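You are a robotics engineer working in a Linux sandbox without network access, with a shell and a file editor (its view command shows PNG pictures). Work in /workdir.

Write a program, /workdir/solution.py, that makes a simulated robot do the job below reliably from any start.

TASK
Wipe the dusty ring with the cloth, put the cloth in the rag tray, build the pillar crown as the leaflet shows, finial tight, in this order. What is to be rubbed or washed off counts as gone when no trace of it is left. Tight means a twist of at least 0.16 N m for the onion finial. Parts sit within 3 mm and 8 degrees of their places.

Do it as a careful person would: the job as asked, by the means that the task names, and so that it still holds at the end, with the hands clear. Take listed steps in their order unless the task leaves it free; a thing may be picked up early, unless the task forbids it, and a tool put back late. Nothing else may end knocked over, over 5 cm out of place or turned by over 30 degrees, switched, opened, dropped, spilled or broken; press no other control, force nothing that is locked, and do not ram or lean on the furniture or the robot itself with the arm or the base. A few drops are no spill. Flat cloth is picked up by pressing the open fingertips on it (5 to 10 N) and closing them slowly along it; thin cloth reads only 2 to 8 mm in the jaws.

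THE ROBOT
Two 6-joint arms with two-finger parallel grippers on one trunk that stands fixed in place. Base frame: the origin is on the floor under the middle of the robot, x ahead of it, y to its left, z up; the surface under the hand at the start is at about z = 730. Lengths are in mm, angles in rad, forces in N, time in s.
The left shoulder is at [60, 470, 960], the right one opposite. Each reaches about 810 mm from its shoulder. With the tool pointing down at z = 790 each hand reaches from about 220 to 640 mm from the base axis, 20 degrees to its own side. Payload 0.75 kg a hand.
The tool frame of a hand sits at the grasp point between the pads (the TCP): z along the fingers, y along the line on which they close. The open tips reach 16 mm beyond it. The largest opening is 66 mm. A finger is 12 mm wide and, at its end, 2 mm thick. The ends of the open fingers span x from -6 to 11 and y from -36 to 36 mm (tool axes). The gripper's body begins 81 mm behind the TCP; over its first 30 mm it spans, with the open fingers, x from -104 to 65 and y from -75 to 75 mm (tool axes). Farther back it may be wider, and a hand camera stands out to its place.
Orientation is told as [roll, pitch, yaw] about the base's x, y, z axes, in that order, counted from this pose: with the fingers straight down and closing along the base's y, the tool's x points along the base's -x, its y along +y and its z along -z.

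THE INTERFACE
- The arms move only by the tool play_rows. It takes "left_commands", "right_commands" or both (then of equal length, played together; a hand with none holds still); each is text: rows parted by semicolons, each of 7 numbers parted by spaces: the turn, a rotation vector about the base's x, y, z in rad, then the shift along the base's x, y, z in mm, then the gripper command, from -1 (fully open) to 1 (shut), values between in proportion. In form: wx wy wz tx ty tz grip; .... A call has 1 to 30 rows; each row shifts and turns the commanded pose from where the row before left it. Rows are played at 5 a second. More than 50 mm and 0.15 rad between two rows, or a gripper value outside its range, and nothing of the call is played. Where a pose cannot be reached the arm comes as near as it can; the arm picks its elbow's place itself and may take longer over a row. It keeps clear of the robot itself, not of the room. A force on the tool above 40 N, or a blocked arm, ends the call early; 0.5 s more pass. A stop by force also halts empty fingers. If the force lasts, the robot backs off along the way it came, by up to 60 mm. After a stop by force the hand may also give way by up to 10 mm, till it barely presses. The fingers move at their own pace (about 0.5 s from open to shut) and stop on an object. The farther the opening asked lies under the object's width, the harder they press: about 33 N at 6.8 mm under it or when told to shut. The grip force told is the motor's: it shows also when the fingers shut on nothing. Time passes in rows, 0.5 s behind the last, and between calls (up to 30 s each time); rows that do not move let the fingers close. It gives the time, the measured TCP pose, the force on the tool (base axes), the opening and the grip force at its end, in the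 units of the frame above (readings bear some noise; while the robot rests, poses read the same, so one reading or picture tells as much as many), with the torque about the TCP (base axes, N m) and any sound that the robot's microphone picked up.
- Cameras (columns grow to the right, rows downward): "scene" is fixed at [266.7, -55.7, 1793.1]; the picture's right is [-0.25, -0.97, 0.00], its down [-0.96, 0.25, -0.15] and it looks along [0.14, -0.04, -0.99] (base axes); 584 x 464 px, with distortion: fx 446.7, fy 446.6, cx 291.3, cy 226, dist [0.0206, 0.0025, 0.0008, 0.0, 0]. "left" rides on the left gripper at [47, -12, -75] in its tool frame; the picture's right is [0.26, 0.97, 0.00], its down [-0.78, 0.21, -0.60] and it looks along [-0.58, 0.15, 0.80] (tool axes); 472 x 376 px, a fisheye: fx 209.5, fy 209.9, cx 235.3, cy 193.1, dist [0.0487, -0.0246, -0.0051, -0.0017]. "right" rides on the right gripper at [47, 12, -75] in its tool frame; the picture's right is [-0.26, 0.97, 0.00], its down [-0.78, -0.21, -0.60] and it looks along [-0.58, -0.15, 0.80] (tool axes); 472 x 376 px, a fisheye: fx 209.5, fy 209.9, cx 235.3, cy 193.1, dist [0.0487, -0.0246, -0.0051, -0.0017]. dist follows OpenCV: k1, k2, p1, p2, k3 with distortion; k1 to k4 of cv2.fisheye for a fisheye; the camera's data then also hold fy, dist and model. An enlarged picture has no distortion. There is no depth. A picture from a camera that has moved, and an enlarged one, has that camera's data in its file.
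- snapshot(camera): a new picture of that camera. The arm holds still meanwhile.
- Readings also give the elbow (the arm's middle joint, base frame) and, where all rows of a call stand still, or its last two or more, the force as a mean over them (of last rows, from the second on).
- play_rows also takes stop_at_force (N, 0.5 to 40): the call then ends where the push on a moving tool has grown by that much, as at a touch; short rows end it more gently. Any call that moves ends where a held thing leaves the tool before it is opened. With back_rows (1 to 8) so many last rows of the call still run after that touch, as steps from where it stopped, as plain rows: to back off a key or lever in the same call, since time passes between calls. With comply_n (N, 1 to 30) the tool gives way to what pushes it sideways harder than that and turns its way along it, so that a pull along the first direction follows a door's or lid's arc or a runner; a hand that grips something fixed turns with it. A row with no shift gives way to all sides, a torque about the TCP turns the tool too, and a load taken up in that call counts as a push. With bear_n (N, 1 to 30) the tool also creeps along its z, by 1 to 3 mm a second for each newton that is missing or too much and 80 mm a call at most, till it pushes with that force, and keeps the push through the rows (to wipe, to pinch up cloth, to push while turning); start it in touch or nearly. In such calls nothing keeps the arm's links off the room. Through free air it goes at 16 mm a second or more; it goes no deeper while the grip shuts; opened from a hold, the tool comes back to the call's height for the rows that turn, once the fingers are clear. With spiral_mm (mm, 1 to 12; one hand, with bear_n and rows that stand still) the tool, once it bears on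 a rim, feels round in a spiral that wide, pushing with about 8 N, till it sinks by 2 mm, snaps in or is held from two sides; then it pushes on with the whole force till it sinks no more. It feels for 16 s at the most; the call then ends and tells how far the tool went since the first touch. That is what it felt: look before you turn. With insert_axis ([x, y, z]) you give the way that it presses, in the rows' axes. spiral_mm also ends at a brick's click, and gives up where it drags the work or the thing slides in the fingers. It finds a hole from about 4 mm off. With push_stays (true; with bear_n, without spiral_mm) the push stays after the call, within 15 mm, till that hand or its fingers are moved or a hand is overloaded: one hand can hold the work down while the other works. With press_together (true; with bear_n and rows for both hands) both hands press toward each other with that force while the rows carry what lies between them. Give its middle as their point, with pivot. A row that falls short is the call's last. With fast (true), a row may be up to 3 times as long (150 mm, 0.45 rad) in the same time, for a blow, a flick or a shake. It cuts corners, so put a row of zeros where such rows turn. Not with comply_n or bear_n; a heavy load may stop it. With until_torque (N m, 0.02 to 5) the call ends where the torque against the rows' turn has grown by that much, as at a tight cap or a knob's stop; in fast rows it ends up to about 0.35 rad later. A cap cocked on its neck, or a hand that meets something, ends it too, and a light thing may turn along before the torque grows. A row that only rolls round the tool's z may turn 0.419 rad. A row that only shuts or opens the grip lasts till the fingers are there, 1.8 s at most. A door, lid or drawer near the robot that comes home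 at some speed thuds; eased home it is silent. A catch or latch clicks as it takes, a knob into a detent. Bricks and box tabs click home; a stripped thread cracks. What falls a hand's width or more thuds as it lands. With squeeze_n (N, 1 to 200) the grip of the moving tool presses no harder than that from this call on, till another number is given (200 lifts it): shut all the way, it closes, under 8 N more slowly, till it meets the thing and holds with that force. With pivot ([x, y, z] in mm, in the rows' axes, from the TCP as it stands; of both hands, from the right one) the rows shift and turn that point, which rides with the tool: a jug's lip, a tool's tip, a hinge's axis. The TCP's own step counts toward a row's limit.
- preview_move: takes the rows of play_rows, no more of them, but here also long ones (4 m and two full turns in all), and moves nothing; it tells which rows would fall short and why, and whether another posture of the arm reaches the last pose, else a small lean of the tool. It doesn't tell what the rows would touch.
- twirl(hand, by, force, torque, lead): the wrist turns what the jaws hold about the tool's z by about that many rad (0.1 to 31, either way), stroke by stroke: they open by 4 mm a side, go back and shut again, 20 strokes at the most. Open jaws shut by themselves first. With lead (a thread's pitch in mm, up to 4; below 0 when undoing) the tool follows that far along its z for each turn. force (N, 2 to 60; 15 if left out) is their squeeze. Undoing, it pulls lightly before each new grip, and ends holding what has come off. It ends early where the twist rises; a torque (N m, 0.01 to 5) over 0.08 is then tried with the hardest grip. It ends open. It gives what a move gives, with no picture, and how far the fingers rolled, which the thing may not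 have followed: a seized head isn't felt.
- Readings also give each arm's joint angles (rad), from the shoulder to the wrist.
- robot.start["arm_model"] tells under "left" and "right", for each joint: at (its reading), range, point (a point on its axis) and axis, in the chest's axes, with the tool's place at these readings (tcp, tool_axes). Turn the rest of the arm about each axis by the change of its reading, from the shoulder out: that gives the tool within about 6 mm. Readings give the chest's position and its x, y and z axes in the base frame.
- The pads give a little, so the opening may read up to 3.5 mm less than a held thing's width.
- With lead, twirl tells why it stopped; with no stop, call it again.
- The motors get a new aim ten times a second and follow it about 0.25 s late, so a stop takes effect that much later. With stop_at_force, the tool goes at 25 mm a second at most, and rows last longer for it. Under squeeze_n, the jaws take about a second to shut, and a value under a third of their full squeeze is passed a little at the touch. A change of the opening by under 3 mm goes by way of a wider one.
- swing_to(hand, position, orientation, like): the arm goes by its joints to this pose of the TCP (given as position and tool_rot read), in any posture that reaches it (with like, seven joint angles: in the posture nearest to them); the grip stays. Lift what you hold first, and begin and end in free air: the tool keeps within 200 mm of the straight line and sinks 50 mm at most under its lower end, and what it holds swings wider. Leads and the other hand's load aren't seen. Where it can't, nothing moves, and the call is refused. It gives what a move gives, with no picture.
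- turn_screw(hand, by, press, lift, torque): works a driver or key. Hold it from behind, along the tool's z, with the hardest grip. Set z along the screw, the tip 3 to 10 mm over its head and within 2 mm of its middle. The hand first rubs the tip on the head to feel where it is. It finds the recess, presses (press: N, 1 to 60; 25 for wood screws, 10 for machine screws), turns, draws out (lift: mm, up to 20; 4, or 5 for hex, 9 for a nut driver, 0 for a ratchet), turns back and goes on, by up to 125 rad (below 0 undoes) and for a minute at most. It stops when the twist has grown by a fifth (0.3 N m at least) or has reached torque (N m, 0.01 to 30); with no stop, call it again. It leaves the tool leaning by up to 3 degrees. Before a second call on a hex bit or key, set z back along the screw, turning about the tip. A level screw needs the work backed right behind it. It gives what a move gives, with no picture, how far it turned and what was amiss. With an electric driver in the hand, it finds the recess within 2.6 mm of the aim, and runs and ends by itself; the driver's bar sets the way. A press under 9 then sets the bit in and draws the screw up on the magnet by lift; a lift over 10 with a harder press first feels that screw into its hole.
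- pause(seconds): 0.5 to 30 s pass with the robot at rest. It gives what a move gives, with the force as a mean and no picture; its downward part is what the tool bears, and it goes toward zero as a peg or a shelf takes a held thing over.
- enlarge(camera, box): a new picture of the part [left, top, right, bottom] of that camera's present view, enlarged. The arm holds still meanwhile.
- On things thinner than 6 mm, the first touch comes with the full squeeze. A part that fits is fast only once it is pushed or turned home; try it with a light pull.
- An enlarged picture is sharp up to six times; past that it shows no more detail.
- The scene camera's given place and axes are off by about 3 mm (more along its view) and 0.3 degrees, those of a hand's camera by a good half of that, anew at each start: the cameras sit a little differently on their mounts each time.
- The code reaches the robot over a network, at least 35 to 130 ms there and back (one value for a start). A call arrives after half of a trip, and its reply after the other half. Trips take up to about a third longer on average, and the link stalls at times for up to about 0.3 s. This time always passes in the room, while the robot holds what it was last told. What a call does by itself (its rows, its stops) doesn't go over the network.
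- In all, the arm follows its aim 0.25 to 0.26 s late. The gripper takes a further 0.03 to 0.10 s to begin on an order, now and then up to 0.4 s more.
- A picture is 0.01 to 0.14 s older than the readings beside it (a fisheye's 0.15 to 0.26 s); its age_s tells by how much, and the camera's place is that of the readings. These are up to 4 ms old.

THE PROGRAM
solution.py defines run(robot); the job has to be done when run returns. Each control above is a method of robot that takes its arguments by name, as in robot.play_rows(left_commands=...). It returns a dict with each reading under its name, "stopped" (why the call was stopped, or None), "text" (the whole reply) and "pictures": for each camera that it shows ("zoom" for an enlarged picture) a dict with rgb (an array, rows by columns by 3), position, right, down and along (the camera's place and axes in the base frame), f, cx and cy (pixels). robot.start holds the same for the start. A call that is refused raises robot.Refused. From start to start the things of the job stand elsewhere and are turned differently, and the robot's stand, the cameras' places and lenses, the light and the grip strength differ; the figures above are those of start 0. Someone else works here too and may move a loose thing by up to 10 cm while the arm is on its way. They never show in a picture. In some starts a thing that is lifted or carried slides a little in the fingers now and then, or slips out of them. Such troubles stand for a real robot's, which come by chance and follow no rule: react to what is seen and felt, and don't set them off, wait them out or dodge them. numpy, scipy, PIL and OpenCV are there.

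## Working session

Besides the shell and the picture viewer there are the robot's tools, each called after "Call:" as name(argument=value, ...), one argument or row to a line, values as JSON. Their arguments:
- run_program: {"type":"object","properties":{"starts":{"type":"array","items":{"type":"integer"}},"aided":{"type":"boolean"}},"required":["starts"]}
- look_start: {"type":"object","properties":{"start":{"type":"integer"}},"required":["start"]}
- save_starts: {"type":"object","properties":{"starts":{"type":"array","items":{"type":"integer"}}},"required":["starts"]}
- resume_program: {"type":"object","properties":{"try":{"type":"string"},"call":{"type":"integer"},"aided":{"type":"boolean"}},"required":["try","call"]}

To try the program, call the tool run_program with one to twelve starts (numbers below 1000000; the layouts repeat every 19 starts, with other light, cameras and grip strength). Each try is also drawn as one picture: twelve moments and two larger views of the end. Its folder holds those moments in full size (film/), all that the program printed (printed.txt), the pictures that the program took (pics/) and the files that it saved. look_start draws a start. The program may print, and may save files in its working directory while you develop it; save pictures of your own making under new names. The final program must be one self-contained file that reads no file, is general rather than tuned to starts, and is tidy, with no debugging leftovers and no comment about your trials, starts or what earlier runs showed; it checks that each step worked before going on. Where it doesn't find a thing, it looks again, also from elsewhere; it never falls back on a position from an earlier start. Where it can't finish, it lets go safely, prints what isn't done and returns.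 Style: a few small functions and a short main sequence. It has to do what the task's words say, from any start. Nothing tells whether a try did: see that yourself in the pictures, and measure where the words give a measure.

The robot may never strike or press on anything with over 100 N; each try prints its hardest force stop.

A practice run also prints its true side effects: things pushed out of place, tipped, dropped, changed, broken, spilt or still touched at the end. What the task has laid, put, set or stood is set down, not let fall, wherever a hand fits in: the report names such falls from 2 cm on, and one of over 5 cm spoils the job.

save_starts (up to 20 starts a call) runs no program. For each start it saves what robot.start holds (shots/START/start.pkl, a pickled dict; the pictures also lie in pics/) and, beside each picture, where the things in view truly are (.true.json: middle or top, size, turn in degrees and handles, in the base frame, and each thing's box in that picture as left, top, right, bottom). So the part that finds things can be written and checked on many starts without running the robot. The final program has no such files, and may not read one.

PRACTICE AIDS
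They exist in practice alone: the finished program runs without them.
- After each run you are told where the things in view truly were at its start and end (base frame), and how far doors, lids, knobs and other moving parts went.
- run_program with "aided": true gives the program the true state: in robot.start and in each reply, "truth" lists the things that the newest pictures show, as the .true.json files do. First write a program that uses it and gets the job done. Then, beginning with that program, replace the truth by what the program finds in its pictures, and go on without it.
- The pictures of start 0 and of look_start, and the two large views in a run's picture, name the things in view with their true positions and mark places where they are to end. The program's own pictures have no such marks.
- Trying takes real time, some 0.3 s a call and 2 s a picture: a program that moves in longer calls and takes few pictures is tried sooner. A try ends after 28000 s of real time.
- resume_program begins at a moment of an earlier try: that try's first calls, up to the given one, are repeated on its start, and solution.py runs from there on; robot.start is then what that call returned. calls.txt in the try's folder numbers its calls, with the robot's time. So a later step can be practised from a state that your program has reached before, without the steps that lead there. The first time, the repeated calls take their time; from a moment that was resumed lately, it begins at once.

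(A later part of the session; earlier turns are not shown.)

View /tmp/a.png

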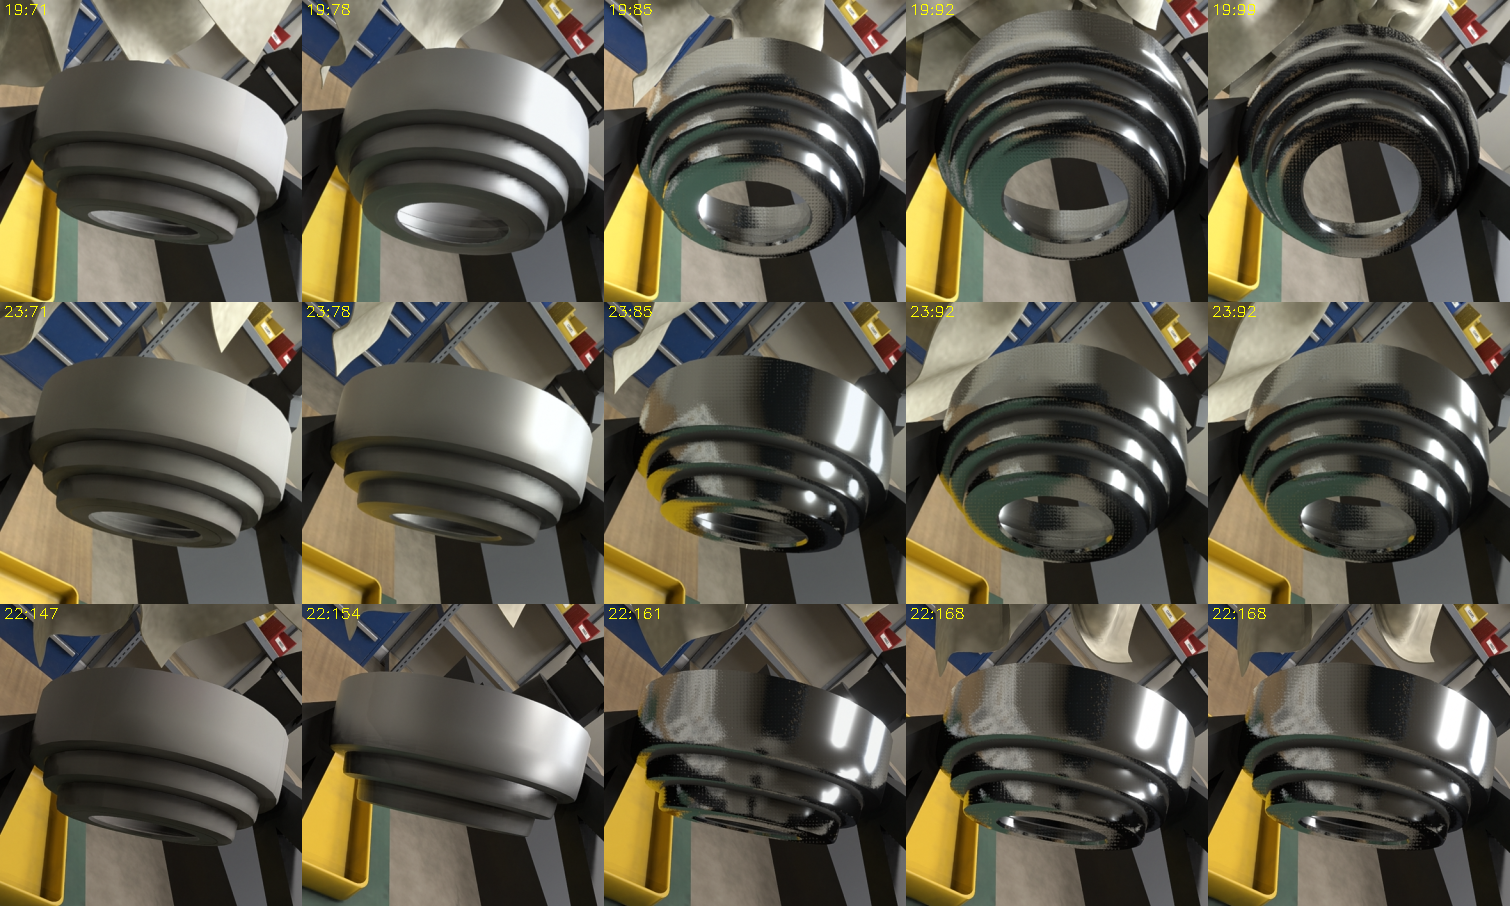

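```bash
cd /workdir && wc -l src/*.py && cat src/a_base.py src/b_arm.py
```

```text
   90 src/a_base.py
  182 src/b_arm.py
  140 src/c_view.py
  135 src/d_solid.py
  303 src/e_survey.py
  113 src/f_plan.py
  178 src/g_handle.py
  223 src/h_build.py
  116 src/i_cloth.py
   91 src/j_main.py
 1571 total
"""Wipe the dusty ring, lay the cloth in the tray and build the pillar crown.

The left hand builds. The right hand wipes and passes on what the left cannot reach.
Lengths are in mm; poses are (position, rotation matrix) in the base frame.
"""
from collections import namedtuple
from copy import copy

import cv2
import numpy as np
from scipy.ndimage import map_coordinates
from scipy.optimize import linear_sum_assignment
from scipy.spatial.transform import Rotation

EX, EY, UP = np.eye(3)
TABLE, BOARD = 730.0, 742.0
COLLAR, PILLAR_TOP, STUD_TOP = 12, 137, 149  # heights over the board
BOARD_SIZE, TRAY_SIZE, PLATE_SIZE = (560, 400), (160, 160), (120, 120)


class Trouble(Exception):
    """A step did not work."""


# ---------------------------------------------------------------- geometry

def turn(vector):
    return cv2.Rodrigues(np.array(vector, float))[0]


def turn_of(matrix):
    return Rotation.from_matrix(matrix).as_rotvec()


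def norm(v):
    return np.linalg.norm(v, axis=-1)


def unit(v):
    return v / (norm(v)[..., None] + 1e-12)


def level(p, z=0.0):
    return np.multiply(p, [1, 1, 0]) + UP * z


def heading(degrees):
    return np.array([np.cos(np.radians(degrees)), np.sin(np.radians(degrees)), 0])


def angle(a, b):
    return np.degrees(np.arccos(np.clip(unit(a) @ unit(b), -1, 1)))


def align(a, b):
    """The shortest rotation that takes direction a to direction b."""
    return turn(unit(np.cross(a, b)) * np.radians(angle(a, b)))


def tool(azimuth, tilt, roll=0):
    """Fingers leaning by tilt toward azimuth (degrees); at roll 0 the camera is below them."""
    a, t, r = np.radians([azimuth, tilt, roll])
    return turn(UP * a) @ turn(-EY * t) @ np.diag([-1.0, 1, -1]) @ turn(UP * r)


def compose(a, b):
    return a[0] + a[1] @ b[0], a[1] @ b[1]


def place_points(pose, points):
    return pose[0] + points @ pose[1].T


def invert(a):
    return -a[0] @ a[1], a[1].T


def upright(place, z=BOARD):
    return level(place, z), np.eye(3)


def above(pose, height):
    return pose[0] + UP * height, pose[1]


def corners(centre, size, yaw):
    signs = np.array([[1, 1, 0], [-1, 1, 0], [-1, -1, 0], [1, -1, 0]])
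    return centre + (signs * [size[0] / 2, size[1] / 2, 0]) @ turn(UP * yaw).T


# ---------------------------------------------------------------- arms

UPPER_ARM, FOREARM, HAND, ELBOW_BEND = 305.9, 300.0, 199.7, 0.1974
FLANGE = np.array([[0, 0, 1.0], [0, 1, 0], [-1, 0, 0]])
COMPLIANCE = np.array([5, 6.4, 3, 9, 11, 45]) / 1000  # rad per N m
WIDE_OPEN = 66.0
PINCH = np.array([3.5, 0, 10])  # the point between the pads, in tool axes, where a part is held
FINGER = np.array([(-1.3, 16), (8.6, 16), (21, -38), (30, -50), (22, -73), (-22, -73), (-28, -53)])


def cuboid(*spans):
    """Points at most 25 mm apart that fill a box."""
    return np.stack(np.meshgrid(*[np.linspace(a, b, int((b - a) / 25) + 2) for a, b in spans]), -1).reshape(-1, 3)


PALM = [cuboid((-37, 32), (-77, 77), (-113, -73)), cuboid((-118, -66), (-25, 25), (-142, -93)),
        cuboid((42, 66), (-25, 25), (-97, -73)), cuboid((-42, 30), (-30, 30), (-235, -113))]


def fingers(opening):
    """Points on the edges of both fingers, in tool axes."""
    x, z = np.linspace(FINGER, np.roll(FINGER, -1, 0), 6, endpoint=False).reshape(-1, 2).T
    half = np.r_[np.c_[x, opening / 2 + 0.13 * (16 - z), z], np.c_[x, opening / 2 + 2 + 0.39 * (16 - z), z]]
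    return [half, half * [1, -1, 1]]


def shoulder_load(q):
    return 5.7 * np.sin(q[1] + ELBOW_BEND) + 3.9 * np.sin(q[1] + q[2])


def friction(q, way):
    """The efforts that the joints need to move, each in its way."""
    load = shoulder_load(q)
    return way * [0.3, 0.35 + 0.42 * abs(load), 1.8, 0.08, 0.37, 0.03] - [0, 0.5 + 0.06 * load, 0.2, 0, 0, 0]


class Arm:
    """One arm: kinematics, calibration, and motion that allows for droop and friction."""

    def __init__(self, robot, side):
        self.robot, self.side = robot, side
        self.sign = 1 if side == 'left' else -1
        self.shoulder = np.array([60.0, 470.0 * self.sign, 960.0])
        self.errors = np.zeros(16)  # joint offsets, shoulder shift, camera shift, camera turn, hand length
        self.opening = WIDE_OPEN
        self.read(robot.start)
        self.lens = robot.start['pictures'][side]
        p, R = self.forward(self.q)
        self.mount = R.T @ (self.lens['position'] - p), R.T @ axes_of(self.lens)

    def read(self, reply):
        """Note the joint angles, the opening, and the torque that each motor exerts beyond the arm's weight."""
        q = np.delete(reply[self.side + '_joint angles'], 2)
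        p, R = self.forward(q)
        nearby = [self.forward(q + d) for d in np.eye(6) / 1000]
        shifts = np.array([p1 - p for p1, _ in nearby[:3]])
        self.q = q + np.linalg.solve(shifts.T, reply[self.side + '_position'] - p) @ np.eye(3, 6) / 1000
        self.width = reply[self.side + '_width']
        force = reply.get(self.side + '_mean force', reply[self.side + '_wrist_force'])
        self.effort = -np.r_[[(p1 - p - (R1 - R)[:, 2] * HAND) @ force for p1, R1 in nearby[:3]],
                             [1000 * turn_of(R1 @ R.T) @ reply[self.side + '_ft_torque'] for _, R1 in nearby[3:]]]
        return reply

    def forward(self, q):
        m = -self.sign
        waist = turn(UP * m * q[0])
        elbow = self.shoulder + waist @ turn(EY * (q[1] + ELBOW_BEND)) @ UP * UPPER_ARM
        fore = waist @ turn(EY * (q[1] + q[2] - np.pi / 2))
        hand = fore @ turn(EX * m * q[3]) @ turn(EY * q[4]) @ turn(EX * m * q[5])
        return elbow + fore[:, 0] * FOREARM + hand[:, 0] * HAND, hand @ FLANGE

    def pose(self, q=None, errors=None):
        """Where the tool truly is when the joints read q."""
        e = self.errors if errors is None else errors
        p, R = self.forward((self.q if q is None else q) + e[:6])
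        return p + e[6:9] + R[:, 2] * e[15], R

    def camera(self, q=None, errors=None):
        e = self.errors if errors is None else errors
        p, R = self.pose(q, e)
        return p + R @ (self.mount[0] + e[9:12]), R @ turn(e[12:15]) @ self.mount[1]

    def solve(self, p, R):
        """Joint readings that bring the tool to a pose, or None out of reach."""
        d = p - self.errors[6:9] - R[:, 2] * (HAND + self.errors[15]) - self.shoulder
        span, m = norm(d), -self.sign
        if not 150 < span < UPPER_ARM + FOREARM - 2:
            return None
        azimuth, rise = np.arctan2(d[1], d[0]), np.arcsin(d[2] / span)
        a = np.arccos((UPPER_ARM ** 2 + span ** 2 - FOREARM ** 2) / (2 * UPPER_ARM * span))
        b = np.arccos((FOREARM ** 2 + span ** 2 - UPPER_ARM ** 2) / (2 * FOREARM * span))
        lift = np.pi / 2 - rise - a - ELBOW_BEND
        M = (turn(UP * azimuth) @ turn(EY * (b - rise))).T @ R @ FLANGE.T
        wrist = m * np.arctan2(M[1, 0], -M[2, 0]), np.arccos(np.clip(M[0, 0], -1, 1)), m * np.arctan2(M[0, 1], M[0, 2])
        return np.array([m * azimuth, lift, b - rise + np.pi / 2 - lift, *wrist]) - self.errors[:6]

    def command(self, q, effort):
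        """The commanded pose under which the soft joints stand at q and exert that effort."""
        return self.forward(q + COMPLIANCE * effort - np.eye(6)[1] * 0.0025 * shoulder_load(q))

    def rows(self, path, slack=False):
        """Command rows that take the joints through path; with slack, those that stay put stop pushing."""
        rows, last, effort = [], self.q, friction(self.q, np.zeros(6)) if slack else self.effort
        p0, R0 = self.command(last, self.effort)
        for q in path:
            moving = np.abs(q - last) > 4e-4
            last, effort = np.where(moving, q, last), np.where(moving, friction(q, np.sign(q - last)), effort)
            p1, R1 = self.command(q, effort)
            step = np.r_[turn_of(R1 @ R0.T), p1 - p0]
            parts = int(max(norm(step[:3]) / 0.148, norm(step[3:]) / 49)) + 1
            rows += [step / parts] * parts
            p0, R0 = p1, R1
        return rows

    def send(self, rows, **options):
        text = ';'.join(' '.join('%.5f' % v for v in row) for row in rows)
        return self.read(self.robot.play_rows(**{self.side + '_commands': text}, **options))

    def play(self, rows, openings=None, **options):
        """Play any number of rows; returns why they were stopped, if they were."""
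        openings = [self.opening] * len(rows) if openings is None else openings
        rows, self.opening = np.c_[rows, 1 - 2 * np.array(openings) / WIDE_OPEN], openings[-1]
        for first in range(0, len(rows), 30):
            stopped = self.send(rows[first:first + 30], **options)['stopped']
            if stopped:
                self.send([rows[-1] * np.eye(7)[6]] * 2)
                return stopped

    def follow(self, path):
        """Go along a joint path and come to rest."""
        stopped = self.play(self.rows(path + path[-1:] * 3))
        if stopped:
            raise Trouble(stopped)

    def joint_path(self, start, goal, step=1):
        fine = [self.forward(q) for q in np.linspace(start, goal, 7)]
        steps = [max(norm(b[0] - a[0]) / 40, norm(turn_of(b[1] @ a[1].T)) / 0.13) for a, b in zip(fine, fine[1:])]
        count = int(max(6 * max(steps), np.abs(goal - start).max() / 0.17) / step) + 1
        return list(np.linspace(start, goal, count + 1)[1:])

    def line(self, start, goal, step):
        """Joint path along a straight line between two poses."""
        shift, spin = goal[0] - start[0], turn_of(goal[1] @ start[1].T)
        count = int(max(norm(shift) / step, norm(spin) * 250 / step)) + 1
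        path = [self.solve(start[0] + shift * t, turn(spin * t) @ start[1]) for t in np.linspace(0, 1, count + 1)[1:]]
        if any(q is None for q in path):
            raise Trouble('the %s hand cannot reach %s' % (self.side, np.round(goal[0])))
        return path

    def swing(self, goal):
        self.follow(self.joint_path(self.q, goal))

    def move(self, p, R=None, step=20):
        self.follow(self.line(self.pose(), (p, self.pose()[1] if R is None else R), step))

    def shift(self, by, step=12):
        self.move(self.pose()[0] + by, step=step)

    def rest(self, count, **options):
        return self.play([np.zeros(6)] * count, **options)

    def grip(self, opening, **options):
        self.opening = opening
        self.rest(2, **options)

    def grips(self):
        return self.width > 20

    def press(self, force, count=9, **options):
        """Creep down until the tool bears with that force."""
        return self.rest(count, bear_n=force, insert_axis=[0, 0, -1], **options)

    def look(self):
        return View(self.robot.snapshot(camera=self.side)['pictures'][self.side], self.camera(), self.side)

    def body(self, q, hand):
        """Points on the hand, given in tool axes, and under the forearm."""
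        p, R = self.pose(q)
        elbow = self.shoulder + turn(-UP * self.sign * q[0]) @ turn(EY * (q[1] + ELBOW_BEND)) @ UP * UPPER_ARM
        forearm = np.linspace(p - R[:, 2] * HAND, elbow, 11)[:6, None] + grid(22, 44, EX, EY) - UP * 35
        return np.vstack([place_points((p, R), hand), forearm.reshape(-1, 3)])
```

```bash
cd /workdir && cat src/c_view.py src/d_solid.py
```

```text
# ---------------------------------------------------------------- pictures

def axes_of(picture):
    return np.array([picture['right'], picture['down'], picture['along']]).T


def sample(image, u):
    """Image values at pixel positions u[..., 2]."""
    flat = u.reshape(-1, 2).T[::-1]
    layers = image.reshape(*image.shape[:2], -1).transpose(2, 0, 1)
    return np.stack([map_coordinates(a, flat, order=1, mode='nearest') for a in layers], -1).reshape(*u.shape[:-1], -1)


def grain_of(image):
    """The direction of the local edge as (cos, sin) of twice its normal's angle, shrunk where it is faint."""
    gx, gy = (cv2.Sobel(image, cv2.CV_32F, *d, scale=1 / 8) for d in ((1, 0), (0, 1)))
    parts = np.stack([(gx * gx - gy * gy).sum(2), (2 * gx * gy).sum(2), (gx * gx + gy * gy).sum(2)], -1)
    parts = cv2.GaussianBlur(parts, (0, 0), 0.7)
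    return parts[..., :2] / (parts[..., 2:] + 0.03)


class View:
    """A picture with the pose and the lens of its camera."""

    def __init__(self, picture, pose=None, camera='scene'):
        self.camera, self.covers = camera, []
        self.rgb = np.asarray(picture['rgb'], np.float32)
        self.eye, self.axes = pose or (np.array(picture['position']), axes_of(picture))
        self.focal = np.array([picture['f'], picture.get('fy') or picture['f']])
        self.middle = np.array([picture['cx'], picture['cy']])
        self.fisheye = picture.get('model') == 'fisheye'
        self.k = np.zeros(4) if picture.get('dist') is None else picture['dist']
        self.size = np.array(self.rgb.shape[1::-1])
        self.smooth = cv2.GaussianBlur(self.rgb, (0, 0), 0.8)
        self.green = (self.smooth[..., 1] - self.smooth[..., 0]) / (self.smooth.sum(2) + 40)
        self.grain = grain_of(np.sqrt(self.smooth + 4))
        self.clear = np.zeros(self.rgb.shape[:2], np.uint8)
        self.clear[3:-3, 3:-3] = 1
        if self.fisheye:
            rows, columns = np.indices(self.clear.shape)
            self.clear[np.hypot(columns - self.middle[0], rows - self.middle[1]) > 1.07 * self.focal[0]] = 0

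    def project(self, points, pose=None):
        eye, axes = pose or (self.eye, self.axes)
        d = (points - eye) @ axes
        off, k = norm(d[..., :2]) + 1e-9, self.k
        if self.fisheye:
            t = np.minimum(np.arctan2(off, d[..., 2]), 1.35)
            radius = t * (1 + t ** 2 * (k[0] + t ** 2 * (k[1] + t ** 2 * (k[2] + t ** 2 * k[3]))))
        else:
            t = off / np.maximum(d[..., 2], 1)
            radius = t * (1 + t ** 2 * (k[0] + t ** 2 * k[1]))
        return d[..., :2] * (radius / off)[..., None] * self.focal + self.middle

    def shows(self, u):
        at = np.clip(np.rint(u), 0, self.size - 1).astype(int)
        return self.clear[at[..., 1], at[..., 0]] > 0

    def hide(self, points, margin=0):
        """Leave out what a convex body through these points covers."""
        hull = cv2.convexHull(np.rint(np.clip(self.project(points), -9999, 9999)).astype(np.int32))
        cv2.fillConvexPoly(self.clear, hull, 0)
        cv2.polylines(self.clear, [hull], True, 0, 2 * margin + 1)
        self.covers.append(points)

    def enlarge(self, robot, points):
        """A new, closer view that takes in these points."""
        u = self.project(points)
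        box = np.r_[np.clip(u.min(0) - 4, 0, self.size - 30), np.clip(u.max(0) + 4, 29, self.size - 1)]
        picture = robot.enlarge(camera=self.camera, box=[int(v) for v in box])['pictures']['zoom']
        view = View(picture, (self.eye, self.axes), self.camera)
        for cover in self.covers:
            view.hide(cover, 3)
        return view

    def exposure(self):
        """How bright the board looks."""
        green = self.smooth[self.green > 0.015]
        return np.median(green.sum(-1)) if len(green) > 100 else 300.0

    def board_edges(self, lines):
        """Strength of the step from wood to green along search lines."""
        colour, green = sample(self.smooth, lines), sample(self.green, lines)[..., 0]
        tint = colour[..., 1] - colour[..., 0]
        woody = (green < -0.015) & (colour[..., 2] > 0.42 * colour[..., 0])
        near = np.ones((1, 9), np.uint8)
        both = cv2.dilate(np.uint8(woody), near) & cv2.dilate(np.uint8(green > 0.015), near)
        return np.maximum(tint[:, 2:] - tint[:, :-2], 0) * both[:, 1:-1] / 6

    def any_edges(self, lines):
        """Strength of any change of colour along search lines."""
        colour = np.sqrt(sample(self.smooth, lines) + 4)
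        return norm(colour[:, 2:] - colour[:, :-2]) / 0.5


def match(views, outline, pixels, spread, reaches, edges=View.any_edges):
    """Fit parameters, expected at zero within spread, so that model curves lie on the pictures' edges.

    outline(x, view) gives points and tangents; pixels(x, view, points) projects them.
    Returns the parameters and the share of the visible points that lie on an edge.
    """
    spread = np.array(spread, float)
    x = np.zeros(len(spread))
    for reach in reaches:
        found = [nearest_edges(view, *outline(x, view), pixels, x, spread, reach, edges) for view in views]
        J, gap, weight = (np.concatenate(part) for part in zip(*found))
        step = np.zeros(len(x))
        for scale in (reach / 1.5, reach / 3, reach / 5, reach / 5):
            w = weight / (1 + ((gap - J @ step) / max(scale, 0.4)) ** 2) / max(scale, 1) ** 2
            step = np.linalg.solve(J.T * w @ J + np.eye(len(x)), J.T * w @ gap - x / spread)
        x = x + step * spread
    return x, weight @ (np.abs(gap - J @ step) < 1) / (len(gap) + 10)


def nearest_edges(view, points, tangents, pixels, x, spread, reach, edges):
    """For each visible point: how it moves with x, the way to the best edge across it, and a weight."""
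    u = pixels(x, view, points)
    seen = view.shows(u)
    points, tangents, u = points[seen], tangents[seen], u[seen]
    if not len(u):
        return np.zeros((0, len(x))), np.zeros(0), np.zeros(0)
    across = unit(pixels(x, view, points + 0.1 * tangents) - u)[:, ::-1] * [1, -1]
    offsets = np.arange(-reach - 1, reach + 1.1, 0.5)
    lines = u[:, None] + offsets[:, None] * across[:, None]
    offsets, strength = offsets[1:-1], edges(view, lines) * view.shows(lines[:, 1:-1])
    before, here, after = strength[:, :-2], strength[:, 1:-1], strength[:, 2:]
    peaks = np.sqrt(here) * (here >= before) * (here > after) * np.exp(-0.7 * (offsets[1:-1] / reach) ** 2)
    best = np.arange(len(u)), peaks.argmax(1)
    fine = (after - before)[best] / (4 * (2 * here - before - after)[best] + 1e-6)
    J = [((pixels(x + d, view, points) - u) * across).sum(1) * 100 for d in np.diag(spread) / 100]
    return np.array(J).T, offsets[1:-1][best[1]] + np.clip(fine, -0.3, 0.3), np.minimum(here[best], 1) * (peaks[best] > 0)


def polygon(points, count):
    """Points and tangents along the sides of a closed polygon."""
    sides = np.roll(points, -1, 0) - points
    along = points[:, None] + np.linspace(0.04, 0.96, count)[:, None] * sides[:, None]
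    return along.reshape(-1, 3), np.repeat(unit(sides), count, 0)


# ---------------------------------------------------------------- turned parts

Sighting = namedtuple('Sighting', 'score quality pose')


class Solid:
    """A turned body: its half section as counter-clockwise (radius, height) corners, and the height to pinch it at.

    A corner shows as a rim where the cosine between its two faces is under crease.
    """

    def __init__(self, section, pinch, crease):
        self.section, self.pinch, self.crease = np.array(section, float), pinch, crease
        self.radius, self.height = self.section.max(0)
        self.inside = np.zeros((int(self.height * 5) + 12, int(self.radius * 5) + 12), np.uint8)
        cv2.fillPoly(self.inside, [np.rint(self.section * 5 + [0, 5]).astype(np.int32)], 1)
        self.hull = np.array([heading(a) * self.radius + UP * z for a in range(0, 360, 30) for z in (0, self.height)])
        self.bore = min(z for r, z in section if r < 14)  # the height at which its hole begins

    def upside_down(self):
        return Solid((self.section * [1, -1] + [0, self.height])[::-1], self.height - 4, self.crease)

    def profile(self):
        """The corners of the outer side, from the bottom up."""
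        heights = self.section[:, 1]
        first, last = (np.argmax(self.section[:, 0] * (heights == z)) for z in (0, self.height))
        return np.roll(self.section, -first, 0)[:(last - first) % len(heights) + 1]

    def outline(self, eye):
        """Points and tangents of the rims and the silhouette seen from eye, in the body's own axes."""
        start, side = self.section, np.roll(self.section, -1, 0) - self.section
        normal = unit(side)[:, ::-1] * [1, -1]
        # A face at the angle a from the eye's side looks toward the eye where swing * cos(a) + bias > 0.
        swing = normal[:, 0] * norm(eye[:2])
        bias = normal[:, 1] * eye[2] - (normal * start).sum(1)
        curves = []
        for i, (r, z) in enumerate(start):
            a = np.linspace(-np.pi, np.pi, int(r * 2.2), endpoint=False)
            if normal[i] @ normal[i - 1] > self.crease:
                a = a[(swing[i] * np.cos(a) + bias[i]) * (swing[i - 1] * np.cos(a) + bias[i - 1]) < 0]
            curves += [(r, z, b, 0, 0, 1, *unit(normal[i] + normal[i - 1])) for b in a]
            if abs(bias[i]) < abs(swing[i]) and r + side[i, 0] / 2 > 1:
                a, count = np.arccos(-bias[i] / swing[i]), int(norm(side[i]) / 2.5 + 0.7)
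                curves += [(*(start[i] + side[i] * (k + 0.5) / count), b, *unit(side[i]), 0, *normal[i])
                           for k in range(count) for b in (a, -a)]
        r, z, a, dr, dz, da, nr, nz = np.array(curves).T
        c, s = np.cos(a + np.arctan2(eye[1], eye[0])), np.sin(a + np.arctan2(eye[1], eye[0]))
        points, tangents = np.c_[r * c, r * s, z], np.c_[dr * c - da * s, dr * s + da * c, dz]
        clear = points + 0.4 * np.c_[nr * c, nr * s, nz]
        rays = clear[:, None] + np.arange(0.6, 65, 0.6)[:, None] * unit(eye - points)[:, None]
        cell = np.clip(np.rint(np.stack([rays[..., 2] + 1, norm(rays[..., :2])], -1) * 5), 0, np.array(self.inside.shape) - 1)
        seen = ~self.inside[cell[..., 0].astype(int), cell[..., 1].astype(int)].any(1)
        return points[seen], tangents[seen]


def arc(radius, height, first, last, count):
    a = np.radians(np.linspace(first, last, count))
    return list(np.round(np.c_[radius * np.cos(a), height + radius * np.sin(a)], 1))


def stepped_ring(a, b, c, sheet=0.7):
    outer = [(a, 0), (a, 12.1), (b, 12.1), (b, 18.2), (c, 18.2), (c, 24), (13.1, 24)]
    return Solid([(a - sheet, 0), *outer, (13.1, 24 - sheet), *np.subtract(outer[-2:0:-1], sheet)], 10, 0.5)


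def mirrored(half, height, pinch, crease):
    """A ring with a chamfered bore whose upper half mirrors the lower one."""
    half = [(13.05, 0.8), (13.85, 0), *half]
    return Solid(half + [(r, height - z) for r, z in half[::-1] if z < height / 2], pinch, crease)


WIDE_RING, NARROW_RING = stepped_ring(30.05, 25.6, 21.5), stepped_ring(24.9, 22.5, 19.8)
WIDE_CUP, NARROW_CUP = WIDE_RING.upside_down(), NARROW_RING.upside_down()
BAND = mirrored([(17.4, 0), (18.15, 1), (18.35, 2.7), (18.15, 4.3), (17.4, 5.3), (18.15, 6.3), (18.35, 8)], 16, 10, 0.8)
GLOBE = mirrored([*arc(27.45, 22, -53.3, -12.4, 6), (26.3, 18.6), (28.25, 22)], 44, 22, 0.92)
FINIAL = Solid([(0, 0), (26.6, 0), (26.6, 3.1), (13.9, 3.1), (13.9, 12.8), *arc(21.2, 31.6, -54, 46, 9),
                (9, 51), (5.6, 55), (3.7, 59.5), (2, 66), (0, 67)], 31, 0.8)


def evidence(view, points, tangents, shifts):
    """For each shift of the curves: their length on the picture's edges, less a toll on the rest, and their length in sight."""
    u = view.project(points)
    t = unit(view.project(points + 0.1 * tangents) - u)
    rays = unit(points - view.eye) * norm(points.mean(0) - view.eye)
    weight = 1 / np.exp(-(norm(rays[:, None] - rays) / 2.8) ** 2).sum(1)
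    at = view.project(points + shifts[:, None])
    seen = view.shows(at)
    at = np.clip(np.rint(at), 0, view.size - 1).astype(int)
    grain = view.grain[at[..., 1], at[..., 0]]
    agree = grain[..., 0] * (t[:, 1] ** 2 - t[:, 0] ** 2) - grain[..., 1] * 2 * t[:, 0] * t[:, 1]
    return ((agree - 0.3) * seen) @ weight, seen @ weight


def grid(reach, step, *directions):
    ticks = np.arange(-reach, reach + 0.01, step)
    return np.stack(np.meshgrid(*[ticks] * len(directions)), -1).reshape(-1, len(directions)) @ np.array(directions)


def posed_outline(solid, pose, eye):
    p, R = pose
    points, tangents = solid.outline((eye - p) @ R)
    return p + points @ R.T, tangents @ R.T


def refine(view, solid, pose, spread, frame, reaches=(4, 3, 2, 2)):
    """Fit a solid's pose; spread holds the expected shifts and turns along the axes of frame."""
    def moved(x):
        return pose[0] + frame @ x[:3], turn(frame @ x[3:]) @ pose[1]

    def outline(x, view):
        p, R = moved(x)
        return solid.outline((view.eye - p) @ R)

    def pixels(x, view, points):
        p, R = moved(x)
        return view.project(p + points @ R.T)

    pose = moved(match([view], outline, pixels, spread, reaches)[0])
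    score, length = evidence(view, *posed_outline(solid, pose, view.eye), np.zeros((1, 3)))
    return Sighting(score[0], score[0] / (length[0] + 5), pose)


def locate(view, solid, guesses, shifts, spread, frame=np.eye(3), tries=3):
    """Search round the guessed poses, refine the best places and return the best Sighting."""
    found = []
    for p, R in guesses:
        scores = evidence(view, *posed_outline(solid, (p, R), view.eye), shifts)[0]
        for _ in range(tries):
            best = shifts[scores.argmax()]
            found.append((scores.max(), (p + best, R)))
            scores[norm(shifts - best) < 3] = -np.inf
    found.sort(key=lambda f: -f[0])
    return max((refine(view, solid, pose, spread, frame) for _, pose in found[:tries]), key=lambda f: f.score)
```

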